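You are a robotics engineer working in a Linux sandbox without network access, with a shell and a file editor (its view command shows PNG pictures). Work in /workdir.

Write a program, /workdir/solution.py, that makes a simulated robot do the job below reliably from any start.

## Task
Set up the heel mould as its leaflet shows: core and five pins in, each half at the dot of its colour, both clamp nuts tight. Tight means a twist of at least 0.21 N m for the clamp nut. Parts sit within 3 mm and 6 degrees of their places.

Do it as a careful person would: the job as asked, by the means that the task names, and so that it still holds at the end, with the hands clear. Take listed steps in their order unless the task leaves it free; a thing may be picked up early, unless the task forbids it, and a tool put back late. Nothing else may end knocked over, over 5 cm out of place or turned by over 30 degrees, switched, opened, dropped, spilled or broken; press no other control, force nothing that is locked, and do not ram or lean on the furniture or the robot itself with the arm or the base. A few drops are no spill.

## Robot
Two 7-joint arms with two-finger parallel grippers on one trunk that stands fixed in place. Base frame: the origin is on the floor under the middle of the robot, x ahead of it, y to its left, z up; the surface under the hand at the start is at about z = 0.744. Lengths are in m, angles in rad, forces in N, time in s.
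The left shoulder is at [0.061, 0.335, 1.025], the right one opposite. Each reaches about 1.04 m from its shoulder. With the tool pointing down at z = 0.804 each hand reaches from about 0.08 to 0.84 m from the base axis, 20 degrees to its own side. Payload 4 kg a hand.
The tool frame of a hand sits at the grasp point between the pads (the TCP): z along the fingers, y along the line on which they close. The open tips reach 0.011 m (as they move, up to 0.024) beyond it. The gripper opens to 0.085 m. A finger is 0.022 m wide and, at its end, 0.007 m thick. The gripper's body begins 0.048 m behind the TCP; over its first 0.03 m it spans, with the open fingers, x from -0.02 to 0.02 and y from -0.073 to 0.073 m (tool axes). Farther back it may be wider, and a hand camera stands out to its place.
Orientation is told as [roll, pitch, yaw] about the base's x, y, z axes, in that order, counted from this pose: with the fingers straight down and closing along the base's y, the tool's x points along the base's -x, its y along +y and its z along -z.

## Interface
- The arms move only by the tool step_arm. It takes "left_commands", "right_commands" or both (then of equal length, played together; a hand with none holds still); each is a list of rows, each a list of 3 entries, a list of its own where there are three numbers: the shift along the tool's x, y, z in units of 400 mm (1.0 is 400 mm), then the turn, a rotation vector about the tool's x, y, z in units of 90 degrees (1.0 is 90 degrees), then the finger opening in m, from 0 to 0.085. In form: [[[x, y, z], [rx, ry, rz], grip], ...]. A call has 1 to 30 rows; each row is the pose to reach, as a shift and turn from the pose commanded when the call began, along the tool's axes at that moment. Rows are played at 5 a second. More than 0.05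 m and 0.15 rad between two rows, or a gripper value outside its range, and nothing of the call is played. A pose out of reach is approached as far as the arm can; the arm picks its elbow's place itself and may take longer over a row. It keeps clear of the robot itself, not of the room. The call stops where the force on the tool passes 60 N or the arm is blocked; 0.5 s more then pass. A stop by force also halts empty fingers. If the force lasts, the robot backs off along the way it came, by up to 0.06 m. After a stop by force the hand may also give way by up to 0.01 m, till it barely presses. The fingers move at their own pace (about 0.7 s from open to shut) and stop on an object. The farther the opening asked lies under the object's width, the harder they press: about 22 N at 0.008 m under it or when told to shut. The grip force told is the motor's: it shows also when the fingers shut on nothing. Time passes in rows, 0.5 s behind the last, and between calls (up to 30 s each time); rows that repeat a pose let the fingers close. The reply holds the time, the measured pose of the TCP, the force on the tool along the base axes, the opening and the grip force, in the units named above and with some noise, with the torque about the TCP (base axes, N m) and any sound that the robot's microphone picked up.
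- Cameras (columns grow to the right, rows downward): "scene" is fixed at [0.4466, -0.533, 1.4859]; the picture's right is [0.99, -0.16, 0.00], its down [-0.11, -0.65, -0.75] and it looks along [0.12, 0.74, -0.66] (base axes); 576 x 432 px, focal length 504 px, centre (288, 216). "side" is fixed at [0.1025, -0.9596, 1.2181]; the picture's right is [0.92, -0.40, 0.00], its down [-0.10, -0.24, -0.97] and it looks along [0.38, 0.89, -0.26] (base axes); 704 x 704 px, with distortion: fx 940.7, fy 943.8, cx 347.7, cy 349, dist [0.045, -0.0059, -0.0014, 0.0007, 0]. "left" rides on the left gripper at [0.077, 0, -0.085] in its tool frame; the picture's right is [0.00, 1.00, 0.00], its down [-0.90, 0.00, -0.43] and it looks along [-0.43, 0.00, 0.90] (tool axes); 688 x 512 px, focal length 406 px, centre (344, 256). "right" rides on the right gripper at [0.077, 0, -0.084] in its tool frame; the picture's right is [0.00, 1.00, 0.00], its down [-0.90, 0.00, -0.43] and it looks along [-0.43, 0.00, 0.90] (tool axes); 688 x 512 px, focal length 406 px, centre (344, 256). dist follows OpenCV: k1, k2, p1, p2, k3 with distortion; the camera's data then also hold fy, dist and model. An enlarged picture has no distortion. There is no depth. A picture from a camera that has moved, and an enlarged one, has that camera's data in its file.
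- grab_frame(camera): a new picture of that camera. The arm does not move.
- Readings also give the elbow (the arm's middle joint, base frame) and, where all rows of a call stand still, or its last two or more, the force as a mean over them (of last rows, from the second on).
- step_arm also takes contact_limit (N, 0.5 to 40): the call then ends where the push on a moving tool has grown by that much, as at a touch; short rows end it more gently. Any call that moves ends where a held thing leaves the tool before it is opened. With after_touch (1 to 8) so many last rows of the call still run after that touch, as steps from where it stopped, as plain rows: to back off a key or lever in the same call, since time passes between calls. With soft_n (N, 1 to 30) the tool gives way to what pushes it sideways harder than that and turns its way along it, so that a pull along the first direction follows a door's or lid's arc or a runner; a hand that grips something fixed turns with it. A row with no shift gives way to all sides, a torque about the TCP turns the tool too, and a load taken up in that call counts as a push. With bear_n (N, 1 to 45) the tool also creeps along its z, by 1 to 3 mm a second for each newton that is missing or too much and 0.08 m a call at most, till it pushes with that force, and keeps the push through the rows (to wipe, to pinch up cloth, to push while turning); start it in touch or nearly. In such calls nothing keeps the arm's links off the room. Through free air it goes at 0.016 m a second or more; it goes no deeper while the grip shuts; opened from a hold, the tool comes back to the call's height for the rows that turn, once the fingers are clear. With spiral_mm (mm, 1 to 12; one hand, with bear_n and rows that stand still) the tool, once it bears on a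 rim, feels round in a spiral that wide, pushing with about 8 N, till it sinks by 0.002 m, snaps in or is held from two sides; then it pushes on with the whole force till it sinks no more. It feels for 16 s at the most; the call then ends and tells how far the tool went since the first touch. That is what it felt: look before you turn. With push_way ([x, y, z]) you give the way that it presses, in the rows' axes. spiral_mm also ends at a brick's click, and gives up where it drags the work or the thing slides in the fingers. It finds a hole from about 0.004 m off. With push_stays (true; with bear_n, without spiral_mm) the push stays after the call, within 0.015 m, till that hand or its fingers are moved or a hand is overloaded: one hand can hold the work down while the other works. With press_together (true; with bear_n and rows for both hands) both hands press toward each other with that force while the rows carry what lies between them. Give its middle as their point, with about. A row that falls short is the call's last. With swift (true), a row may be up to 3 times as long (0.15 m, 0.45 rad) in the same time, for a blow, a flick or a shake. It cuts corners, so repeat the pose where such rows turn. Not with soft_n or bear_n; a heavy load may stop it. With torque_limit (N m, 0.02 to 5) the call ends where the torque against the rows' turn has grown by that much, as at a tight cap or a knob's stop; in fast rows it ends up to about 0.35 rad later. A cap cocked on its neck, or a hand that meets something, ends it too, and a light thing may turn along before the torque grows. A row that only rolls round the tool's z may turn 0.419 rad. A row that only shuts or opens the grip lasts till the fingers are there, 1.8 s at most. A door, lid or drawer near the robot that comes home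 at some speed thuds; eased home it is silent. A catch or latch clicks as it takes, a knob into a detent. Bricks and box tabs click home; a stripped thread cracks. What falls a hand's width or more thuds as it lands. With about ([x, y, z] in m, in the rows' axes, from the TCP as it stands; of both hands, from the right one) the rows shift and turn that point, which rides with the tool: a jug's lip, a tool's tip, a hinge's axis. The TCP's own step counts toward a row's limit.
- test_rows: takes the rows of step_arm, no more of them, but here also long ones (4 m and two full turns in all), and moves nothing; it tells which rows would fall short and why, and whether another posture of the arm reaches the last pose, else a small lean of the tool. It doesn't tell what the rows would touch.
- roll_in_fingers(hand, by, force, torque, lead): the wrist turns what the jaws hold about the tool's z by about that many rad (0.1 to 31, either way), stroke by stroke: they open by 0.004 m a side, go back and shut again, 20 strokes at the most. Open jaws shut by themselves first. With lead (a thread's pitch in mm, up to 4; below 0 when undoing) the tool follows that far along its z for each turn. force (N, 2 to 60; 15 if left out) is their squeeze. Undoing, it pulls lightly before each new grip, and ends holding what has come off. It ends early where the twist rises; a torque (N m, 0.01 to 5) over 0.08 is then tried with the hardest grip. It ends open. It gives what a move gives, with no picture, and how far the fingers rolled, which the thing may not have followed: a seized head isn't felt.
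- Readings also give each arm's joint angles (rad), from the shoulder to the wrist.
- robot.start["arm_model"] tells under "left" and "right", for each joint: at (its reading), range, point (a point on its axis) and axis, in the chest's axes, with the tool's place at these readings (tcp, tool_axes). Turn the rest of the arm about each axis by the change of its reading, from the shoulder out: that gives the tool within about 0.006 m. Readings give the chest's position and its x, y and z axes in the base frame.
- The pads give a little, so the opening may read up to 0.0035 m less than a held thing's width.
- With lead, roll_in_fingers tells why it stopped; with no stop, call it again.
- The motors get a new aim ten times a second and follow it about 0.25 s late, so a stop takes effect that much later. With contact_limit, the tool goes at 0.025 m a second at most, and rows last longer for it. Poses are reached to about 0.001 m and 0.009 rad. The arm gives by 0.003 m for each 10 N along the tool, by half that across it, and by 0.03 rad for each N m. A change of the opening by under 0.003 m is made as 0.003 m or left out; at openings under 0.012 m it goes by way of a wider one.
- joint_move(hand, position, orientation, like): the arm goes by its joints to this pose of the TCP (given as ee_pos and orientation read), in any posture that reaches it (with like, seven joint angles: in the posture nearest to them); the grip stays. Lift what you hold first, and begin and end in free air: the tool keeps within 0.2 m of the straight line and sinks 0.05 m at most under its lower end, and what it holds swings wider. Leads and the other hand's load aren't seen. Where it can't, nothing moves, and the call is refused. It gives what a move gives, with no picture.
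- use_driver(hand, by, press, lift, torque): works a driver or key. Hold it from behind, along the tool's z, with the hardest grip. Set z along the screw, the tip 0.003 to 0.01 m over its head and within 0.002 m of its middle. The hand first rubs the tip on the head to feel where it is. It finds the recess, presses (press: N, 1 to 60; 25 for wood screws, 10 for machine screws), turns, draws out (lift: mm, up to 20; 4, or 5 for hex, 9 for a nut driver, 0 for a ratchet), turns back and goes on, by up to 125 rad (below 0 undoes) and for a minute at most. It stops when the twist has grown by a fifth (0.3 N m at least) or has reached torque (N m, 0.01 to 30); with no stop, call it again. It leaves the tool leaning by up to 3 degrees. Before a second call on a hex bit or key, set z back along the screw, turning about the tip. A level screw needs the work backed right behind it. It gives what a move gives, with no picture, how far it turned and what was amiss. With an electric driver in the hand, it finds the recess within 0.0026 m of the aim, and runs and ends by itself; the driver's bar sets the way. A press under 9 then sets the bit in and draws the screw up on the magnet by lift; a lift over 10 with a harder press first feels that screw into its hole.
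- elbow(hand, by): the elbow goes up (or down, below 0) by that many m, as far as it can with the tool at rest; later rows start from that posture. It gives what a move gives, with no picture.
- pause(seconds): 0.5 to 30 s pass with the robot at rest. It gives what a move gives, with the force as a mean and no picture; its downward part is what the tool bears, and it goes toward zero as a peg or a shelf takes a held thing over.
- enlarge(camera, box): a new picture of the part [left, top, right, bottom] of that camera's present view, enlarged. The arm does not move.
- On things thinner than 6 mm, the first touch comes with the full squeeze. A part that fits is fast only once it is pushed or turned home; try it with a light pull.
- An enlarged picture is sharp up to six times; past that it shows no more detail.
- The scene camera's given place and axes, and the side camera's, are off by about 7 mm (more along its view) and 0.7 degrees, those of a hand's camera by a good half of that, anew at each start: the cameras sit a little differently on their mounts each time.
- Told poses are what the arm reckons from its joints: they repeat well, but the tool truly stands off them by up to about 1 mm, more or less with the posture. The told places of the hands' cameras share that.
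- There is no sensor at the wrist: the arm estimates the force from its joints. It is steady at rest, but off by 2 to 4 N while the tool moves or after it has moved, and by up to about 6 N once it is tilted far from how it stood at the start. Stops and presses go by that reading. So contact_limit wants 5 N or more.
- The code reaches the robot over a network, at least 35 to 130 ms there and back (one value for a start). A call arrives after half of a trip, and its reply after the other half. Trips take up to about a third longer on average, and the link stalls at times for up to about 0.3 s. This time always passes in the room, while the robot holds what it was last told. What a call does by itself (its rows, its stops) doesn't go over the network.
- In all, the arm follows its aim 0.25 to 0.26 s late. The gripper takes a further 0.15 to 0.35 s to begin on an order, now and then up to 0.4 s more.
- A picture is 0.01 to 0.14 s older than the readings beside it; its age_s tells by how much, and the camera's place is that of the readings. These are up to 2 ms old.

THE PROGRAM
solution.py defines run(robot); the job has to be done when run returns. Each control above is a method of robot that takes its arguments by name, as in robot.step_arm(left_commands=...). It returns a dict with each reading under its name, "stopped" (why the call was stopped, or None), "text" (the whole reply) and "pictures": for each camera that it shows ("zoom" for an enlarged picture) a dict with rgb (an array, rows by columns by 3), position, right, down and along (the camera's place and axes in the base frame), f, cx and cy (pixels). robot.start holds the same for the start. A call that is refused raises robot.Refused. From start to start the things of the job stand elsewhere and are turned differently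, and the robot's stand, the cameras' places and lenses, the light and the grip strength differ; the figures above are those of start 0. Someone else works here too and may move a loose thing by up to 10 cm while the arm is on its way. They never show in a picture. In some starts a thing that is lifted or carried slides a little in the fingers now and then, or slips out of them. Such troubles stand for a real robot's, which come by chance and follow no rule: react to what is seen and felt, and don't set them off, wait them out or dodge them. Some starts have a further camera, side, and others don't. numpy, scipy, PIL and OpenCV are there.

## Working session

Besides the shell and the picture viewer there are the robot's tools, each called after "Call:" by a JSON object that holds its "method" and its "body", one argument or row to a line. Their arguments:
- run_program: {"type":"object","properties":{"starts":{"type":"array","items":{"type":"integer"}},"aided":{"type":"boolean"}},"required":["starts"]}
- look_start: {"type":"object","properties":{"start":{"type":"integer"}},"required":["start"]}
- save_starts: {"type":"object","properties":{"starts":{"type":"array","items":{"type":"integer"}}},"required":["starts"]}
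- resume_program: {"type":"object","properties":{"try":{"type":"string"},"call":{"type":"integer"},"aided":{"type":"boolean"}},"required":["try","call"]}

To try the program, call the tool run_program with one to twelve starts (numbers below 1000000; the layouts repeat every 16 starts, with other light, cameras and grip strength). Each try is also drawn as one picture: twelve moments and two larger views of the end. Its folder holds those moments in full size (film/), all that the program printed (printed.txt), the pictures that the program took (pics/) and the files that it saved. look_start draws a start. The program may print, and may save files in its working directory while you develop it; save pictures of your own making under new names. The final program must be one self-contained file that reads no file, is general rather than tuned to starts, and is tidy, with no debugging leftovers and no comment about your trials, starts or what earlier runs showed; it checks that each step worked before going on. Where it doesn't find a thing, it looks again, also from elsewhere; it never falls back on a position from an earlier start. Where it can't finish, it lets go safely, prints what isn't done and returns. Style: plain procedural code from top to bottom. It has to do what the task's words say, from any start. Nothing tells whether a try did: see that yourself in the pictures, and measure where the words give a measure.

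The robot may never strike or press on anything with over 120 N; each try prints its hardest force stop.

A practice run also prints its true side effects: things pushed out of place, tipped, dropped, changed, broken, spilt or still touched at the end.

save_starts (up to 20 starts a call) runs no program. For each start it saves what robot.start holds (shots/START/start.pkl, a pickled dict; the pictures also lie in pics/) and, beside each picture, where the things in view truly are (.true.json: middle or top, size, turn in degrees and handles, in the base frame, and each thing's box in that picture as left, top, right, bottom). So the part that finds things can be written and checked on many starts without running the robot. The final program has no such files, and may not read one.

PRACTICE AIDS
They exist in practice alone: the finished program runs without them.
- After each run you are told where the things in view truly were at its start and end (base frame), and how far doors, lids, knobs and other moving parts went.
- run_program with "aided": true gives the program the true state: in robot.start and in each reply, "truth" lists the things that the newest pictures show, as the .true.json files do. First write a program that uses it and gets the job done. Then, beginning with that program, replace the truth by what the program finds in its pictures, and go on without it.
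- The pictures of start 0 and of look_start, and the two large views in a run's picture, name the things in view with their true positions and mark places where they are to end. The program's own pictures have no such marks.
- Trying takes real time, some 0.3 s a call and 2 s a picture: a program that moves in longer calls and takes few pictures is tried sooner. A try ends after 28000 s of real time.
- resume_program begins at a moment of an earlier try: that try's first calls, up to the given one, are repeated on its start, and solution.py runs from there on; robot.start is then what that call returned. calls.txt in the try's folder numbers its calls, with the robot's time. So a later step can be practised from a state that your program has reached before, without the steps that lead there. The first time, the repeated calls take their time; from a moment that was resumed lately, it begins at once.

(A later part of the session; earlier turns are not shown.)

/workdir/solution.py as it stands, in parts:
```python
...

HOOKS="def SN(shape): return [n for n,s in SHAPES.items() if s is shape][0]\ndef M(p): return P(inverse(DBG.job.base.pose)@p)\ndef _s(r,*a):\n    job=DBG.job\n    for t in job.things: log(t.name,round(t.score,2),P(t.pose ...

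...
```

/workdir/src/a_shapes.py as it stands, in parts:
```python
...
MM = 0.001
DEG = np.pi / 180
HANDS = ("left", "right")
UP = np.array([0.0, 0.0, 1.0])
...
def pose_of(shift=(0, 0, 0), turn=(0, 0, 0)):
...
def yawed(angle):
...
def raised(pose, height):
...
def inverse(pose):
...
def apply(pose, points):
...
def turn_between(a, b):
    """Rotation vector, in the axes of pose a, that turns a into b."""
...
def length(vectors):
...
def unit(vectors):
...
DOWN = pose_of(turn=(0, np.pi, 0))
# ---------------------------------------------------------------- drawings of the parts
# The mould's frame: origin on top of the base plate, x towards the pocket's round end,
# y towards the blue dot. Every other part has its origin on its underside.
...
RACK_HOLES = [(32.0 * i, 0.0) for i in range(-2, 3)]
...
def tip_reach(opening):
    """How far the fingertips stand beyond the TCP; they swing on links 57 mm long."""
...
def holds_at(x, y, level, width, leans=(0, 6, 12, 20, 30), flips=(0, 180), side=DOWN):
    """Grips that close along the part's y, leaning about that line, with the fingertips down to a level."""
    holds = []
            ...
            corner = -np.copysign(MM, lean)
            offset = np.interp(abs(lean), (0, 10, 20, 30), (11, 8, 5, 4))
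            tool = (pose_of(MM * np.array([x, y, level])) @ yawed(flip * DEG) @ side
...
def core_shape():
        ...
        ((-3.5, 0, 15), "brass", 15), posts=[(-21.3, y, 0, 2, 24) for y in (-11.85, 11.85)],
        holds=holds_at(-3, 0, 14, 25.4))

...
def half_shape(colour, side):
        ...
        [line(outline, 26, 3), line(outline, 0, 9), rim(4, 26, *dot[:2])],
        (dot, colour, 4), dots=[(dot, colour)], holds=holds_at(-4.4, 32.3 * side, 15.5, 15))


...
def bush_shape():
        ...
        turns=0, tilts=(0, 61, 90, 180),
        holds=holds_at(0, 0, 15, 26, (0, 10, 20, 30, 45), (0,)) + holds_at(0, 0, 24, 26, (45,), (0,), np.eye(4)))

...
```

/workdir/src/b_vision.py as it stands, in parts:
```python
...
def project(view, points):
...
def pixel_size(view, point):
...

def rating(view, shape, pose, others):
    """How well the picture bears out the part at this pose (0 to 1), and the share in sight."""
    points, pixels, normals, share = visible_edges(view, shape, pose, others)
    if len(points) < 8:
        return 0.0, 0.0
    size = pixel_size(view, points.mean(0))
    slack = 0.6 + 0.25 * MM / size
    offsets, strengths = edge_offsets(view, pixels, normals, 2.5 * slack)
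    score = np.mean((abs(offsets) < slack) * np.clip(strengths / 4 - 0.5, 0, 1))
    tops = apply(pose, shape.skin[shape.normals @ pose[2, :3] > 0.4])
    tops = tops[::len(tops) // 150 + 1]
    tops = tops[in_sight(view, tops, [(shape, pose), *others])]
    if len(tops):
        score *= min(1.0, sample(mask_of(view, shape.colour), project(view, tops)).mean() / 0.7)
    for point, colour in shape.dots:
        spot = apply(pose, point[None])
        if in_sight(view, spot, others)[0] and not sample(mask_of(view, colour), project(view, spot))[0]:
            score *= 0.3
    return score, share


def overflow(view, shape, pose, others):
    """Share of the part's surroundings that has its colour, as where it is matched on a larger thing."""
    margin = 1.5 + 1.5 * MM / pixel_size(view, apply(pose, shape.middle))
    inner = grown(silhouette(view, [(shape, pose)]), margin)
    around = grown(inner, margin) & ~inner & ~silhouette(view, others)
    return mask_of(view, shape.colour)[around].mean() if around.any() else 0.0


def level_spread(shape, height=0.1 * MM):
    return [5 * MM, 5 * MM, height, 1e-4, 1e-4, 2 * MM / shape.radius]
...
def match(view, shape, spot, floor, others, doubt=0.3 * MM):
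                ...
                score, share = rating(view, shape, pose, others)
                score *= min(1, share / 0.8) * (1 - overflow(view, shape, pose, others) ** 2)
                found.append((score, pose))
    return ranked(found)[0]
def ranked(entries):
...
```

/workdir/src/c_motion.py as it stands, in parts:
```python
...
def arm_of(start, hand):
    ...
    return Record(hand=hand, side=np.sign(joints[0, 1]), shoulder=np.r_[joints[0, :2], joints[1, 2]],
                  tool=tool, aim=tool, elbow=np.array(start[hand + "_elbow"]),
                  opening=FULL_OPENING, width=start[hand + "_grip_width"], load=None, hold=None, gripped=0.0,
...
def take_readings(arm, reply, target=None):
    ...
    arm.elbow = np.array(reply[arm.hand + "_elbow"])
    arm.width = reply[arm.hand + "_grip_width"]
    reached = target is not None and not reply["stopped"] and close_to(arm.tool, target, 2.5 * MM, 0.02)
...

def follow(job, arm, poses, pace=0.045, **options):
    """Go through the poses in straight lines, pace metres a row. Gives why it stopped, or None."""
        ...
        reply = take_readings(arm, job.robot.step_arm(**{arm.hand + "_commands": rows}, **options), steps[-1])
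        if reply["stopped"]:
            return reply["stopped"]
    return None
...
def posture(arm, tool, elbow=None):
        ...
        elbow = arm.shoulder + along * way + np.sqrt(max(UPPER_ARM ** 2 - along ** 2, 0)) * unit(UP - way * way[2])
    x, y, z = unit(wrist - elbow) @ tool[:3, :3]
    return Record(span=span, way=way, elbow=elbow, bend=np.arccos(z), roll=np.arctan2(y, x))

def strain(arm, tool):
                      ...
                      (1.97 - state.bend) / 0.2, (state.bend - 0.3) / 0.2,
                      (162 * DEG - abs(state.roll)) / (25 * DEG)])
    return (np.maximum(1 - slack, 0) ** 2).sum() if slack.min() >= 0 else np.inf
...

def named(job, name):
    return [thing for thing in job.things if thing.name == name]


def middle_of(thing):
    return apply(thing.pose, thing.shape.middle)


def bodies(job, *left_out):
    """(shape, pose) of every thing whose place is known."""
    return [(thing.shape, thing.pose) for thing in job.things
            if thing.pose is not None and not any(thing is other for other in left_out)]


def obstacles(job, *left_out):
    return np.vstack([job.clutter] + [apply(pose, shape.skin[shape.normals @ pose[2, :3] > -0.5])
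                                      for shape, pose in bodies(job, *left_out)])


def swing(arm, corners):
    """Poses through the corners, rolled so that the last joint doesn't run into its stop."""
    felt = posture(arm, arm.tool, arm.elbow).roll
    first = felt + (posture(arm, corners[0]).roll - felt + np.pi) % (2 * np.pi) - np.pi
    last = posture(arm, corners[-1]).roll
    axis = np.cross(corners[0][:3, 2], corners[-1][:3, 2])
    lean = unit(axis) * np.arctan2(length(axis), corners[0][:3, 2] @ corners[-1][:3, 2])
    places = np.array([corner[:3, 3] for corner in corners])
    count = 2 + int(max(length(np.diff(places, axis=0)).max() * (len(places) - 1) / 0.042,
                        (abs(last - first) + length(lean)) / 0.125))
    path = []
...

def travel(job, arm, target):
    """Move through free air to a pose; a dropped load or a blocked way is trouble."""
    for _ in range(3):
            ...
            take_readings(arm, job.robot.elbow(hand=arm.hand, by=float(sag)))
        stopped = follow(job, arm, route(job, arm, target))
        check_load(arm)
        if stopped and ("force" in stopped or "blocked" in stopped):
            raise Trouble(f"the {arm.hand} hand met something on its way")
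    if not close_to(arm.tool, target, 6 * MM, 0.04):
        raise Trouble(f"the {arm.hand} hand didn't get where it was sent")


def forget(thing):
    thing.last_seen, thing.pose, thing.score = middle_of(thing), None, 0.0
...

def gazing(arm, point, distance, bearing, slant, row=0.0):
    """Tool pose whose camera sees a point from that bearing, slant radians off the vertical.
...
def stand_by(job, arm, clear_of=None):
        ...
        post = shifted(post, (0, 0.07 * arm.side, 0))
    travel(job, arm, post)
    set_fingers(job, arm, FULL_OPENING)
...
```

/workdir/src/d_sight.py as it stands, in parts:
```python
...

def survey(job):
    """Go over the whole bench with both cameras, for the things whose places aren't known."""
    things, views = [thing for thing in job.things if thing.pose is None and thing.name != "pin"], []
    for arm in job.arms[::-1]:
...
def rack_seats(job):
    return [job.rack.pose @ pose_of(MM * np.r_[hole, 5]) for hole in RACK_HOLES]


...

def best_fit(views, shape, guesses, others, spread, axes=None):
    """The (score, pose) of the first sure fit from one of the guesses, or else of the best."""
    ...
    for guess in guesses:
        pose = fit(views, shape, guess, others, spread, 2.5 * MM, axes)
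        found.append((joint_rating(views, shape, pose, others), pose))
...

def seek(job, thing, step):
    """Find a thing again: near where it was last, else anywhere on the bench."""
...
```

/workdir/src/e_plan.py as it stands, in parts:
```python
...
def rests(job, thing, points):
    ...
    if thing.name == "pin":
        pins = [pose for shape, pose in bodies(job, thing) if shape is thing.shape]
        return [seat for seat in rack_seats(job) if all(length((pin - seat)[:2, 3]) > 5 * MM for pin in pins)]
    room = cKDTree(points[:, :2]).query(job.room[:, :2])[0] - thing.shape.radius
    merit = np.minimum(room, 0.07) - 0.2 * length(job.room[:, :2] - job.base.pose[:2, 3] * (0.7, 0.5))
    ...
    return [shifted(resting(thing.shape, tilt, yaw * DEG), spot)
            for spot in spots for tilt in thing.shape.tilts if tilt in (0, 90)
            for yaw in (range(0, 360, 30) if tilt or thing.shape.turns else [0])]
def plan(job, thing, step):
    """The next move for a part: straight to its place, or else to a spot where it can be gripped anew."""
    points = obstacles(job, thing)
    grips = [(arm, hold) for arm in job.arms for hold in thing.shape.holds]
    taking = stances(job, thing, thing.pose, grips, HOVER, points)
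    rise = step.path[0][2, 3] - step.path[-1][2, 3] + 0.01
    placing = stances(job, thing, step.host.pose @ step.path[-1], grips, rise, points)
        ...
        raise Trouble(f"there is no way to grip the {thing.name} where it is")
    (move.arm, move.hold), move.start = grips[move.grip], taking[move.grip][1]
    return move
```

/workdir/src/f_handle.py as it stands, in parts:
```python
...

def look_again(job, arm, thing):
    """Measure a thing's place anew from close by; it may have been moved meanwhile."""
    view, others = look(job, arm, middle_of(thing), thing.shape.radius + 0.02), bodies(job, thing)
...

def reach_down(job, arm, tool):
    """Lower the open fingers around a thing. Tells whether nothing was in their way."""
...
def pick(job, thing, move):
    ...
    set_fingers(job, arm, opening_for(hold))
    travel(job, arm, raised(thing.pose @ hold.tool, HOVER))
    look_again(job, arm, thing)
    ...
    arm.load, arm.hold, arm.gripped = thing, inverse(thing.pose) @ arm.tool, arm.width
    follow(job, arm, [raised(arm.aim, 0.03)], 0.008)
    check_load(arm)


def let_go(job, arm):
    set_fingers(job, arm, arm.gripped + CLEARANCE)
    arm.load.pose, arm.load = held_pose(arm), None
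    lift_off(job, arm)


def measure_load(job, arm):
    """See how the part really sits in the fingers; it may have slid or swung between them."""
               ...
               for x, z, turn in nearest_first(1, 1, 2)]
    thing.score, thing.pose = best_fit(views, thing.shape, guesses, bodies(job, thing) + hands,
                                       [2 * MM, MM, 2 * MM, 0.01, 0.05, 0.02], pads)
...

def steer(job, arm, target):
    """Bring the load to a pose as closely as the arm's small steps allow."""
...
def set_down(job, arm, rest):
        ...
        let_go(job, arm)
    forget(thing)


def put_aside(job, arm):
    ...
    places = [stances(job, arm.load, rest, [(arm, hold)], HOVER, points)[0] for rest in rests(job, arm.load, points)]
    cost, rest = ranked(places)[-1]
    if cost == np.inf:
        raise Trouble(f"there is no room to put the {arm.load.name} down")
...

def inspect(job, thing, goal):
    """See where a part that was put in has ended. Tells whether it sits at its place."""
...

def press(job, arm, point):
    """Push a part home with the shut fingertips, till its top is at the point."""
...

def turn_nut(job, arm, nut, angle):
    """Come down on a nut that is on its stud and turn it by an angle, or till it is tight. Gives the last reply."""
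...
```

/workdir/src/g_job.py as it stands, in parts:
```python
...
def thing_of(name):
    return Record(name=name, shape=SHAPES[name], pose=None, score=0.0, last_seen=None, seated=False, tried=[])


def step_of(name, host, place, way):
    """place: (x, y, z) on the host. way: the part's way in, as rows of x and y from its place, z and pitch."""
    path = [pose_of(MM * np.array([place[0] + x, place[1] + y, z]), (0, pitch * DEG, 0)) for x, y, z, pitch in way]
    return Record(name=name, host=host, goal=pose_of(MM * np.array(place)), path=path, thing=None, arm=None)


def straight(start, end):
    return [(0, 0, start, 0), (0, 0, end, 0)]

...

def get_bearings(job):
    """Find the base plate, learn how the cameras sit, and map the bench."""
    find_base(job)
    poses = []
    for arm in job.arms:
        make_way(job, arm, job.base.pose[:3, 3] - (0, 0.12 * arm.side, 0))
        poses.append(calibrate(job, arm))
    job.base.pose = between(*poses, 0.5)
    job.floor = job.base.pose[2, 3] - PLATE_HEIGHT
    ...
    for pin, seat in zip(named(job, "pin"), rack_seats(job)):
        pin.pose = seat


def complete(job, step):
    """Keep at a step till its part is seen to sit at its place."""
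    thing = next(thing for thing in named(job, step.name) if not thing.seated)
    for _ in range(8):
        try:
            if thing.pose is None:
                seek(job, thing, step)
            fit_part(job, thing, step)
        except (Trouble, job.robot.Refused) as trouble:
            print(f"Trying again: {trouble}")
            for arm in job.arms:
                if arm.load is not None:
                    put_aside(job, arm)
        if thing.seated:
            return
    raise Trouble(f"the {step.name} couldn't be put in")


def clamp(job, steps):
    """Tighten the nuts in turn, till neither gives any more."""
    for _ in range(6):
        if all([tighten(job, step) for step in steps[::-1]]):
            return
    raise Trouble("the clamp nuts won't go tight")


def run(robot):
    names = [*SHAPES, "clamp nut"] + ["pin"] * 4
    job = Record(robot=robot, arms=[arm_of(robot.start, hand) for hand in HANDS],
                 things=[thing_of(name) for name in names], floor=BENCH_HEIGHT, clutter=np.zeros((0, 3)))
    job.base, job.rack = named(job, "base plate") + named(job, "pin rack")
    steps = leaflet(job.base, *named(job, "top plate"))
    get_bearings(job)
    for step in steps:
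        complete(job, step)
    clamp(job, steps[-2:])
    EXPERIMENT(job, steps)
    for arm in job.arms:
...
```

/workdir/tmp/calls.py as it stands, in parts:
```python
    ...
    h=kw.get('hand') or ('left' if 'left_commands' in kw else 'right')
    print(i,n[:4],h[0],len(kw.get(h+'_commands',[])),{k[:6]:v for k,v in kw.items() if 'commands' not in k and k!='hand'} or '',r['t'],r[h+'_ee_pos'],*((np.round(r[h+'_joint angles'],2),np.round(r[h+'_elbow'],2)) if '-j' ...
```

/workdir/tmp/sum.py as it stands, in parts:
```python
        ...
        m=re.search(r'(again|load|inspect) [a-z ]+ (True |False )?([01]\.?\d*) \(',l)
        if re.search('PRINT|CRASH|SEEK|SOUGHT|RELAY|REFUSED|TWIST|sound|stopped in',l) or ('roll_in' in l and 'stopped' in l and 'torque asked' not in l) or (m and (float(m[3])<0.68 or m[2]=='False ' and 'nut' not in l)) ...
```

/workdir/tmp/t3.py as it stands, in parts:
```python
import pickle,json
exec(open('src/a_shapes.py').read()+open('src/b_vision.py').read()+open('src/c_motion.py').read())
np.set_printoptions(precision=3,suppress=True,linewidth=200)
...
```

View /workdir/tmp/a.png

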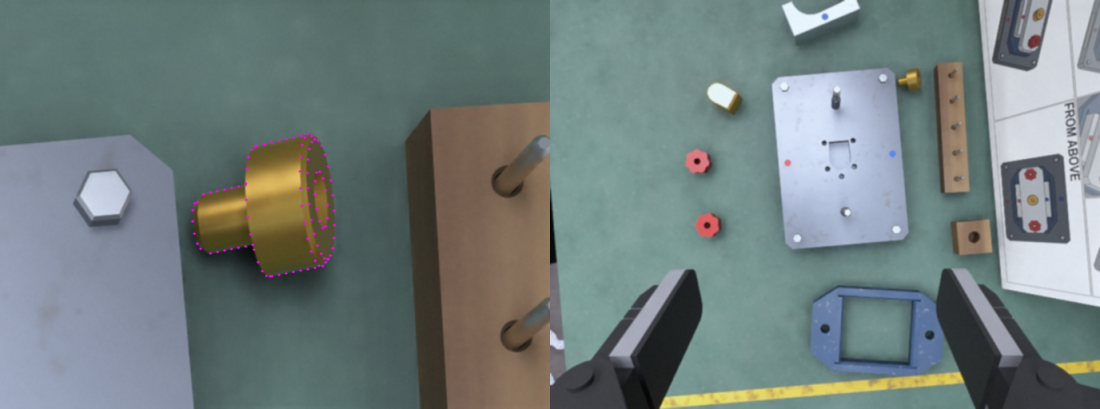

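```bash
cd /workdir && python3 - <<'E'
def sub(p,*pairs):
    s=open(p).read()
    for a,b in pairs:
        if isinstance(a,tuple):
            i=s.index(a[0]); j=s.index(a[1],i) if a[1] else len(s); s=s[:i]+b+s[j:]
        else:
            assert a in s,(p,a); s=s.replace(a,b)
    open(p,'w').write(s)
open('tmp/ed.py','w').write('''def sub(p,*pairs):
    p='/workdir/src/'+p if '/' not in p else p
    s=open(p).read()
    for a,b in pairs:
        if isinstance(a,tuple):
            i=s.index(a[0]); j=s.index(a[1],i+1) if a[1] else len(s); s=s[:i]+b+s[j:]
        else:
            assert a in s,(p,a); s=s.replace(a,b)
    open(p,'w').write(s)
''')
exec(open('tmp/ed.py').read())
sub('a_shapes.py',
 ("(0, 10, 20, 30), (11, 8, 5, 4))","(0, 10, 20, 30, 45, 60, 90), (11, 8, 5, 4, 4, -1, -7))"),
 ("holds=holds_at(-3, 0, 14, 25.4))","holds=holds_at(-3, 0, 14, 25.4) + holds_at(-3.6, 0, 8, 35.4, flips=(90, 270)))"),
 ("holds=holds_at(-4.4, 32.3 * side, 15.5, 15))","\n        holds=holds_at(-4.4, 32.3 * side, 15.5, 15) + holds_at(-36.5, 7 * side, 8, 12.6, flips=(90, 270)))"),
 ("dots=[(dot, colour)], \n","dots=[(dot, colour)],\n"),
 ("        holds=holds_at(0, 0, 15, 26, (0, 10, 20, 30, 45), (0,)) + holds_at(0, 0, 24, 26, (45,), (0,), np.eye(4)))",
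  "        holds=holds_at(0, 0, 15, 26, (0, 10, 20, 30, 45, 60, 90), (0,))\n        + holds_at(0, 0, 24, 26, (0, 20, 45), (0,), np.eye(4)))"),
 ('"""Grips that close along the part\'s y, leaning about that line, with the fingertips down to a level."""',
  '"""Grips that close along the part\'s y, turned by the flips and leaning, with the fingertips down to a level."""'))
sub('b_vision.py',
 (('def rating','def level_spread'),'''def rating(view, shape, pose, others):
    """How well the picture's edges bear out the part at this pose (0 to 1), and the share in sight."""
    points, pixels, normals, share = visible_edges(view, shape, pose, others)
    if len(points) < 8:
        return 0.0, 0.0
    slack = 0.6 + 0.25 * MM / pixel_size(view, points.mean(0))
    offsets, strengths = edge_offsets(view, pixels, normals, 2.5 * slack)
    return np.mean((abs(offsets) < slack) * np.clip(strengths / 4 - 0.5, 0, 1)), share


def colouring(view, shape, pose, others):
    """How well the colours fit (0 to 1): the part and its dots have theirs, and its surroundings another."""
    mask, score = mask_of(view, shape.colour), 1.0
    tops = apply(pose, shape.skin[shape.normals @ pose[2, :3] > 0.4])
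    tops = tops[::len(tops) // 150 + 1]
    tops = tops[in_sight(view, tops, [(shape, pose), *others])]
    if len(tops):
        score *= min(1.0, sample(mask, project(view, tops)).mean() / 0.7)
    for point, colour in shape.dots:
        spot = apply(pose, point[None])
        if in_sight(view, spot, others)[0] and not sample(mask_of(view, colour), project(view, spot))[0]:
            score *= 0.3
    margin = 1.5 + 1.5 * MM / pixel_size(view, apply(pose, shape.middle))
    inner = grown(silhouette(view, [(shape, pose)]), margin)
    around = grown(inner, margin) & ~inner & ~silhouette(view, others)
    return score * (1 - mask[around].mean() ** 2) if around.any() else score


'''),
 ('''                score *= min(1, share / 0.8) * (1 - overflow(view, shape, pose, others) ** 2)
                found.append((score, pose))''','''                found.append((score * min(1, share / 0.8) * colouring(view, shape, pose, others), pose))'''))
sub('c_motion.py',
 (('def forget','def gazing'),''),
 (('def named','def bodies'),''),
 ('def follow(job','''def named(job, name):
    return [thing for thing in job.things if thing.name == name]


def middle_of(thing):
    return apply(thing.pose, thing.shape.middle)


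def forget(thing):
    if thing.pose is not None:
        thing.last_seen, thing.pose, thing.score = middle_of(thing), None, 0.0


def lose(thing, how):
    forget(thing)
    raise Trouble(f"the {thing.name} {how}")


def held_pose(arm):
    return arm.tool @ inverse(arm.hold)


def unload(arm):
    thing, arm.load = arm.load, None
    thing.pose = held_pose(arm)
    return thing


def follow(job'''),
 ('''        if reply["stopped"]:
            return reply["stopped"]''','''        if arm.load is not None and ("left the tool" in reply["text"] or arm.width < arm.gripped / 3):
            lose(unload(arm), "slipped out of the fingers")
        if reply["stopped"]:
            return reply["stopped"]'''),
 ('''        stopped = follow(job, arm, route(job, arm, target))
        check_load(arm)
        if stopped and ("force" in stopped or "blocked" in stopped):
            raise Trouble(f"the {arm.hand} hand met something on its way")
    if not close_to(arm.tool, target, 6 * MM, 0.04):
        raise Trouble(f"the {arm.hand} hand didn't get where it was sent")
''','''        if follow(job, arm, route(job, arm, target)):
            raise Trouble(f"the {arm.hand} hand was stopped on its way")


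def travel(job, arm, target):
    approach(job, arm, target)
    if not close_to(arm.tool, target, 6 * MM, 0.04):
        raise Trouble(f"the {arm.hand} hand didn't get where it was sent")


def untwist(job, arm):
    """Bring an arm whose shoulder is wound round towards its stop into the ordinary posture."""
    if abs(arm.joints[0]) > 90 * DEG:
        like = [0.0, 0.4, 0.0, 1.5, 0.0, 1.3, float(np.clip(arm.joints[6], -2.5, 2.5))]
        turn = Rotation.from_matrix((arm.tool @ DOWN)[:3, :3]).as_euler("xyz")
        take_readings(arm, job.robot.joint_move(hand=arm.hand, position=arm.tool[:3, 3].tolist(),
                                                orientation=turn.tolist(), like=like))
'''),
 ('''def travel(job, arm, target):
    """Move through free air to a pose; a dropped load or a blocked way is trouble."""''','''def approach(job, arm, target):
    """Move through free air to a pose, or as near to it as the arm can get."""'''),
 ('    travel(job, arm, post)','    approach(job, arm, post)'),
 ('''tool=tool, aim=tool, elbow=np.array(start[hand + "_elbow"]),''','''tool=tool, aim=tool, elbow=np.array(start[hand + "_elbow"]), joints=start[hand + "_joint angles"],'''),
 ('''    arm.width = reply[''','''    arm.joints = reply[arm.hand + "_joint angles"]
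    arm.width = reply['''),
 ('''    x, y, z = unit(wrist - elbow) @ tool[:3, :3]
    return Record(span=span, way=way, elbow=elbow, bend=np.arccos(z), roll=np.arctan2(y, x))''',
  '''    forearm = unit(wrist - elbow)
    hinge = unit(np.cross(elbow - arm.shoulder, forearm))
    twist = np.arctan2(tool[:3, 2] @ hinge, tool[:3, 2] @ np.cross(hinge, forearm))
    x, y, z = forearm @ tool[:3, :3]
    return Record(span=span, way=way, elbow=elbow, twist=twist, bend=np.arccos(z), roll=np.arctan2(y, x))'''),
 ('''                      (162 * DEG - abs(state.roll)) / (25 * DEG)])''','''                      (100 * DEG - abs(state.twist)) / (25 * DEG), (162 * DEG - abs(state.roll)) / (25 * DEG)])'''))
sub('d_sight.py',
 ('travel(job','approach(job'),
 ('def best_fit(views, shape, guesses, others, spread, axes=None)','def best_fit(views, shape, guesses, others, spread, span, axes=None)'),
 ('spread, 2.5 * MM, axes)','spread, span, axes)'),
 ('''    things, views = [thing for thing in job.things if thing.pose is None and thing.name != "pin"], []''','''    things, views = missing(job), []'''),
 ('def survey(job)','''def missing(job):
    return [thing for thing in job.things if thing.pose is None and thing.name != "pin"]


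def survey(job)'''),
 ('''    return [job.rack.pose @ pose_of(MM * np.r_[hole, 5]) for hole in RACK_HOLES]
''','''    """The poses of pins in those holes of the rack in which none is known to stand."""
    seats = [job.rack.pose @ pose_of(MM * np.r_[hole, 5]) for hole in RACK_HOLES if job.rack.pose is not None]
    pins = [pose for shape, pose in bodies(job) if shape is SHAPES["pin"]]
    return [seat for seat in seats if all(length((pin - seat)[:3, 3]) > 5 * MM for pin in pins)]
'''),
 (('def seek',None),'''def inspect(job, thing, place):
    """Look for a part at a place on the mould or in the rack, or a little above it. Tells whether it is there."""
    views, hands = views_of_mould(job, apply(place, thing.shape.middle), thing.shape.radius)
    if thing.name == "clamp nut":
        guesses = [raised(place, height * MM) @ yawed(turn * DEG)
                   for height in range(0, 10, 2) for turn in range(0, 51, 13)]
    else:
        tip = 2 * MM / thing.shape.radius
        guesses = [raised(place, 2 * MM * z) @ pose_of(turn=(tip * x, tip * y, 0))
                   for x, y, z in nearest_first(*((1, 2, 4) if thing.shape.turns else (0, 0, 4))) if z >= 0]
    score, pose = best_fit(views, thing.shape, guesses, bodies(job, thing) + hands,
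                           [MM, MM, MM, 0.02, 0.02, 0.04], 1.5 * MM)
    if score > LIKELY:
        thing.score, thing.pose = score, pose
    return score > LIKELY


def confirm(job, arm, thing):
    """Measure a thing's place anew, as it may have been moved. Tells whether it is still there."""
    view, others = look(job, arm, middle_of(thing), thing.shape.radius + 0.02), bodies(job, thing)
    pose = fit([view], thing.shape, thing.pose, others, level_spread(thing.shape), 3 * MM)
    thing.score = rating(view, thing.shape, pose, others)[0]
    if thing.score > LIKELY:
        thing.pose = pose
    else:
        forget(thing)
    return thing.pose is not None


def look_around(job, point):
    """Look down on a place: check the loose things round it, and look for all that are missing."""
    arm = max(job.arms, key=lambda arm: outward(job, arm, point))
    make_way(job, arm)
    approach(job, arm, overhead(arm, np.r_[point[:2], job.floor], 1 if outward(job, arm, point) > 0.25 else -1))
    set_fingers(job, arm, FULL_OPENING)
    for thing in job.things:
        if not thing.seated and thing.pose is not None and thing.name != "pin":
            if length((middle_of(thing) - point)[:2]) < 0.1 + thing.shape.radius / 2:
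                confirm(job, arm, thing)
    notice(job, arm, missing(job))


def count_pins(job):
    """See which holes of the rack still hold a pin."""
    pins = [pin for pin in named(job, "pin") if not pin.seated]
    for pin in pins:
        forget(pin)
    for arm in job.arms:
        stand_by(job, arm)
    for seat in rack_seats(job):
        if pins and inspect(job, pins[-1], seat):
            pins.pop()


def seek(job, thing, goal):
    """Find a thing again: at its place, near where it was last seen, or anywhere on the bench."""
    if thing.last_seen is not None:
        if length(thing.last_seen[:2] - goal[:2, 3]) < 0.04:
            for arm in job.arms:
                stand_by(job, arm)
            if inspect(job, thing, goal):
                return
        look_around(job, thing.last_seen)
    if thing.name == "pin":
        count_pins(job)
    if thing.pose is None:
        survey(job)
    if thing.pose is None:
        raise Trouble(f"the {thing.name} is nowhere to be seen")
'''))
sub('e_plan.py',
 (('        pins = [pose for shape','    room = cKDTree'),'        return rack_seats(job)\n'),
 ('if tilt in (0, 90)','if tilt <= 90'),
 ('''    taking = stances(job, thing, thing.pose, grips, HOVER, points)
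''','''    taking = [(cost + 0.5 * thing.tried.count(i), twin)
              for i, (cost, twin) in enumerate(stances(job, thing, thing.pose, grips, HOVER, points))]
'''),
 ('''    (move.arm, move.hold), move.start =''','''    thing.tried.append(move.grip)
    (move.arm, move.hold), move.start ='''),
 ('''    """The next move for a part: straight to its place, or else to a spot where it can be gripped anew."""''',
  '''    """The next move for a part: straight to its place, or else to a spot where it can be gripped anew.

    Grips that were tried on it before count as dearer, so that one that fails isn't repeated for ever.
    """'''))
sub('f_handle.py',
 (('def look_again','def reach_down'),''),
 ('''    look_again(job, arm, thing)
''','''    if not confirm(job, arm, thing):
        raise Trouble(f"the {thing.name} isn't where it was")
'''),
 ('''    follow(job, arm, [raised(arm.aim, 0.03)], 0.008)
    check_load(arm)
''','''    forget(thing)
    follow(job, arm, [raised(arm.aim, 0.03)], 0.008)
'''),
 ('''    set_fingers(job, arm, arm.gripped + CLEARANCE)
    arm.load.pose, arm.load = held_pose(arm), None
''','''    unload(arm)
    set_fingers(job, arm, arm.gripped + CLEARANCE)
'''),
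 ('        check_load(arm)\n',''),('    check_load(arm)\n',''),
 (('    thing.score, thing.pose = best_fit(views','def steer'),'''    score, pose = best_fit(views, thing.shape, guesses, bodies(job) + hands,
                           [2 * MM, MM, 2 * MM, 0.01, 0.05, 0.02], 2.5 * MM, pads)
    if score > LIKELY:
        arm.hold = inverse(pose) @ arm.tool


'''),
 ('''    cost, rest = ranked(places)[-1]
''','''    cost, rest = min(places, key=lambda place: place[0], default=(np.inf, None))
'''),
 (('def inspect','def press'),''),
 (('def turn_nut',None),'''def is_over(thing, goal, height):
    """Whether a part sits square over its place, and no higher above it than this."""
    shift = middle_of(thing) - apply(goal, thing.shape.middle)
    tilt = np.arccos(np.clip(thing.pose[:3, 2] @ goal[:3, 2], -1, 1))
    turn = length(turn_between(goal, thing.pose)) if thing.shape.turns == 1 else tilt
    return length(shift[:2]) < 2.4 * MM and -3 * MM < shift[2] < height and turn < 4.5 * DEG


def bring(job, step, goal):
    """Make one move with a part: to its place, or to a spot from where it can be taken there."""
    thing = step.thing
    move = plan(job, thing, step)
    pick(job, thing, move)
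    if not move.final:
        set_down(job, move.arm, move.end)
        return
    twist = inverse(step.host.pose @ step.path[-1]) @ move.end
    put_in(job, move.arm, [step.host.pose @ pose @ twist for pose in step.path])
    if thing.name == "pin" or not (inspect(job, thing, goal) and is_over(thing, goal, step.height)):
        press(job, move.arm, apply(goal @ twist, np.r_[move.hold.spot, thing.shape.corners[:, 2].max()]))
        if not inspect(job, thing, goal):
            lose(thing, "isn't at its place")


def turn_nut(job, nut, goal, angle):
    """Come down on a nut that is on its stud, turn it by an angle or till it is tight, and look at it.

    Gives the twist that it has borne, if that stopped the turning.
    """
    holds = [hold for hold in nut.shape.holds if is_upright(hold)]
    upright = raised(goal, nut.pose[2, 3] - goal[2, 3]) @ yawed(turn_between(goal, nut.pose)[2])
    ways = [(arm, twin @ hold.tool) for arm in job.arms for twin in twins(nut.shape, upright) for hold in holds]
    arm, tool = min(ways, key=lambda way: effort(job, *way, HOVER) + length((way[0].tool - way[1])[:3, 3]))
    make_way(job, arm)
    set_fingers(job, arm, opening_for(holds[0]))
    travel(job, arm, raised(tool, HOVER))
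    if not reach_down(job, arm, tool):
        raise Trouble("something is in the fingers' way at a clamp nut")
    stopped = ""
    while angle > 1.5 and not stopped:
        reply = take_readings(arm, job.robot.roll_in_fingers(hand=arm.hand, by=float(min(angle, 31)), torque=TWIST,
                                                             lead=THREAD_PITCH / MM))
        angle, stopped = angle - max(reply["fingers rolled"], 1.0), reply["stopped"] or ""
    lift_off(job, arm)
    if not inspect(job, nut, goal):
        lose(nut, "isn't on its stud")
    told = re.search(r"([0-9.]+) N m", stopped)
    return float(told[1]) if told else TWIST * ("torque asked" in stopped)


def run_down(job, nut, goal):
    """Screw a nut down to just over the top plate; tightened alone, it would lever the plate up."""
    for _ in range(5):
        gap = nut.pose[2, 3] - goal[2, 3]
        if gap < 2 * NUT_GAP:
            return
        turn_nut(job, nut, goal, 2 * np.pi * min(gap - NUT_GAP, 0.8 * gap) / THREAD_PITCH)
    raise Trouble("a clamp nut won't run down its stud")


def tighten(job, nut, goal):
    """Twist a nut hard. Tells whether it sat on the top plate and bore the twist without turning."""
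    if nut.pose is None:
        seek(job, nut, goal)
    before = nut.pose
    twist = turn_nut(job, nut, goal, 12)
    stayed = any(close_to(before, twin, MM, 8 * DEG) for twin in twins(nut.shape, nut.pose))
    return twist > 1.2 * TIGHT and stayed and is_over(nut, goal, 2.4 * MM)
'''))
sub('g_job.py',
 ('''    return Record(name=name, shape=SHAPES[name], pose=None, score=0.0, last_seen=None, seated=False, tried=[])
''','''    return Record(name=name, shape=SHAPES[name], pose=None, score=0.0, last_seen=None,
                  seated=name == "base plate", tried=[])


def job_of(robot):
    things = [thing_of(name) for name in [*SHAPES, "clamp nut"] + ["pin"] * 4]
    job = Record(robot=robot, arms=[arm_of(robot.start, hand) for hand in HANDS], things=things,
                 floor=BENCH_HEIGHT, clutter=np.zeros((0, 3)), room=np.zeros((0, 3)))
    job.base, job.rack = named(job, "base plate") + named(job, "pin rack")
    return job
'''),
 ('path=path, thing=None, arm=None)','path=path, thing=None,\n                  height=MM * (10 if name == "clamp nut" else 1.5))'),
 ('''    find_base(job)
''','''    for arm in job.arms:
        untwist(job, arm)
    find_base(job)
'''),
 (('        pin.pose = seat\n',None),'''        pin.pose = seat
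    return True


def fit_part(job, step):
    """Take a step further. Tells whether its part has been seen to sit at its place."""
    thing = step.thing = next(thing for thing in named(job, step.name) if not thing.seated)
    goal = step.host.pose @ step.goal
    if thing.pose is None:
        seek(job, thing, goal)
    if not is_over(thing, goal, step.height):
        bring(job, step, goal)
    if thing.pose is not None and is_over(thing, goal, step.height):
        if thing.name == "clamp nut":
            run_down(job, thing, goal)
        thing.seated = True
    return thing.seated


def clamp(job, steps):
    """Tighten the nuts in turn. Tells whether neither gave any more."""
    return all([tighten(job, step.thing, step.host.pose @ step.goal) for step in steps[::-1]])


def empty_hands(job):
    for arm in job.arms:
        if arm.load is not None:
            put_aside(job, arm)


def withdraw(job):
    """Take both hands away from the work, the lower one first."""
    if job.base.pose is not None:
        for arm in sorted(job.arms, key=lambda arm: arm.tool[2, 3]):
            stand_by(job, arm)
    return True


def persist(job, task, *details):
    """Repeat a task, with empty hands each time, till it tells that it is done or seems hopeless."""
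    for _ in range(9):
        try:
            empty_hands(job)
            if task(job, *details):
                return True
        except (Trouble, job.robot.Refused) as trouble:
            print(f"Setback: {trouble}.")
    return False


def run(robot):
    job = job_of(robot)
    steps = leaflet(job.base, *named(job, "top plate"))
    tasks = [("finding the parts", get_bearings), *[(step.name, fit_part, step) for step in steps],
             ("tightening the nuts", clamp, steps[-2:])]
    while tasks and persist(job, *tasks[0][1:]):
        tasks.pop(0)
    if not persist(job, withdraw):
        tasks.append(("clearing the hands", withdraw))
    print("Not done: " + ", ".join(task[0] for task in tasks) + "." if tasks else "The heel mould is set up.")
'''))
E
cat > src/hooks.py <<'E'
def _s(r,*a):
    job=DBG.job
    for t in job.things: log(t.name,round(t.score,2),P(t.pose),ERR(t))
    for t in job.things:
        if t.score<0.7 and t.name not in('pin','base plate'): log('WEAK',t.name,round(t.score,2))
    MAP(job); pickle.dump(Record(things=[(t.name,t.pose,t.score) for t in job.things],clutter=job.clutter,room=job.room,floor=job.floor,arms=job.arms),open('job.pkl','wb'))
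wrap('get_bearings',_s)
wrap('calibrate',lambda r,job,arm:log('cal',arm.hand,P(r),P(arm.correction)))
wrap('plan',lambda m,job,t,s:log('PLAN',t.name,m.arm.hand,'final' if m.final else 'RELAY',round(m.cost,1),P(m.start@m.hold.tool@DOWN),P(m.end@m.hold.tool@DOWN)))
def _b(job,arm,t): DBG.was=t.pose
def _r(r,*a): DBG.rated=r[0]
wrap('rating',_r)
def _f(r,*a): DBG.fit=r
wrap('best_fit',_f)
wrap('confirm',lambda r,job,arm,t:log(' again',t.name,round(DBG.rated,2),P(inverse(DBG.was)@t.pose) if r else '()',ERR(t,t.pose if r else DBG.was)),_b)
wrap('pick',lambda r,job,t,m:log(' picked',m.arm.gripped,m.arm.width,DBG.last[m.arm.hand+'_finger_force']))
def _h(job,arm): DBG.hold=arm.hold
def _ml(r,job,arm):
    pads=pose_of((0,0,tip_reach(arm.width)-.005)); d=inverse(pads)@inverse(arm.hold)@DBG.hold@pads
    log(' load',arm.load.name,round(DBG.fit[0],2),P(d),'' if close_to(d,np.eye(4),.0025,.06) else 'SLID',ERR(arm.load,DBG.fit[1]))
wrap('measure_load',_ml,_h)
wrap('steer',lambda r,job,arm,t:log(' steered',P(inverse(t)@held_pose(arm))))
wrap('lower',lambda r,job,arm,t,*a:log(' lowered' if r<.002 else ' STUCK',P(inverse(t[-1])@held_pose(arm)),DBG.last[arm.hand+'_force']))
wrap('press',lambda r,*a:log(' pressed'))
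wrap('inspect',lambda r,job,t,g:log(' inspect',t.name,r and is_over(t,g,.0015),round(DBG.fit[0],2),P(inverse(g)@DBG.fit[1]),ERR(t,DBG.fit[1])))
def print(*a): log('PRINT',*a)
wrap('seek',lambda r,job,t,s:log(' SOUGHT',t.name,round(t.score,2),P(t.pose),ERR(t)),lambda job,t,s:log(' SEEK',t.name,t.last_seen is not None and np.round((t.last_seen-job.floor*UP)*1e3)))
def EXPERIMENT(ok,job,steps):
    for st in steps if ok and DBG.truth else []:
        nut=st.thing
        arm,tool = min(((arm,twin @ hold.tool) for arm in job.arms for twin in twins(nut.shape, nut.pose) for hold in nut.shape.holds if is_upright(hold)), key=lambda w: effort(job, *w, HOVER))
        make_way(job,arm); set_fingers(job,arm,0.04); travel(job,arm,raised(tool,HOVER)); reach_down(job,arm,tool)
        def yaw(): job.robot.grab_frame(camera=arm.hand); return round(float(ERR(nut).split('yaw')[1]))
        def turn(a,n): return np.array([(follow(job,arm,[arm.aim@yawed(a*DEG)]),DBG.last[arm.hand+'_moment'][2])[1] for k in range(n)])
        free=turn(-4,8).mean(); y=[yaw()]; set_fingers(job,arm,0); ms=[]; g=DBG.last[arm.hand+'_finger_force']
        for k in range(4): ms.append(np.sort(turn(2,6))[-3:].mean().round(2)); y.append(yaw())
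        log('  TWIST free',free.round(2),'held',np.array(ms),'Y',np.subtract(y,y[0]),g)
        set_fingers(job,arm,0.04); lift_off(job,arm)
wrap('tighten',lambda r,*a:log(' tight',r))
wrap('clamp',EXPERIMENT)
E
cat > tmp/t6.py <<'E'
exec(open('tmp/off.py').read())
for d in sys.argv[1:]:
    if not os.path.exists(d+'/job.pkl'): continue
    r=Run(int(d.split('/')[-1][:3]),int(d.split('start')[1])); job=r.job; job.rack=r.thing('pin rack')
    if not any(t.name=='pin' for t in job.things):
        for s in rack_seats(job): job.things.append(thing_of('pin')); job.things[-1].pose=s
    out=[]
    for st in leaflet(job.base,r.thing('top plate')):
        t=next(t for t in job.things if t.name==st.name and not t.seated); t0=time.time(); o=st.name[:4]
        try:
            for k in range(4):
                if t.pose is None: break
                m=plan(job,t,st); o+=f" {m.arm.hand[0]}{np.degrees(np.arccos(min(1,-(m.start@m.hold.tool)[2,2]))):.0f}/{np.degrees(np.arccos(min(1,-(m.end@m.hold.tool)[2,2]))):.0f}:{m.cost:.1f}"+('x' if m.hold.width!=t.shape.holds[0].width else ''); t.pose=m.end
                if m.final: break
        except Trouble: o+=' FAIL'
        t.pose,t.seated=st.host.pose@st.goal,True
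        if k or 'FAIL' in o or 'x' in o or m.cost>2.5: out.append(o+(f' ({time.time()-t0:.0f}s)' if time.time()-t0>1.5 else ''))
    print(d[-8:],' | '.join(out),flush=True)
E
sed -i "s/'PRINT|CRASH|SEEK|SOUGHT|RELAY|REFUSED|TWIST|sound|stopped in',l)/'PRINT (?!CRASH|The heel)|] CRASH|SEEK|SOUGHT|RELAY|REFUSED|TWIST|sound|SLID|STUCK|WEAK|out of reach',l) or ('stopped in' in l and 'TOUCH' not in l)/" tmp/sum.py
export OMP_NUM_THREADS=1 OPENBLAS_NUM_THREADS=1; python3 build.py; python3 tmp/t6.py runs/008_* > tmp/o1 & python3 tmp/t6.py runs/015_*; wait; cat tmp/o1
```

```text
1567 lines
5_start1 blue l12/12:5.4 r0/0:1.8
5_start3 clam r0/0:2.7 l0/0:0.3 (2s)
5_start5 blue l0/0:2.5
5_start8 
5_start9 
8_start0 spru l1/60:3.8
_start10 
_start11 core l12/12:3.1 | blue l6/6:4.3x r0/0:1.3
8_start2 blue l20/20:5.7 r0/0:1.2 | top  l20/20:2.5 | spru l31/30:3.3
8_start7 spru l45/45:11.9 l45/45:4.9 (2s)
8_start9 
```

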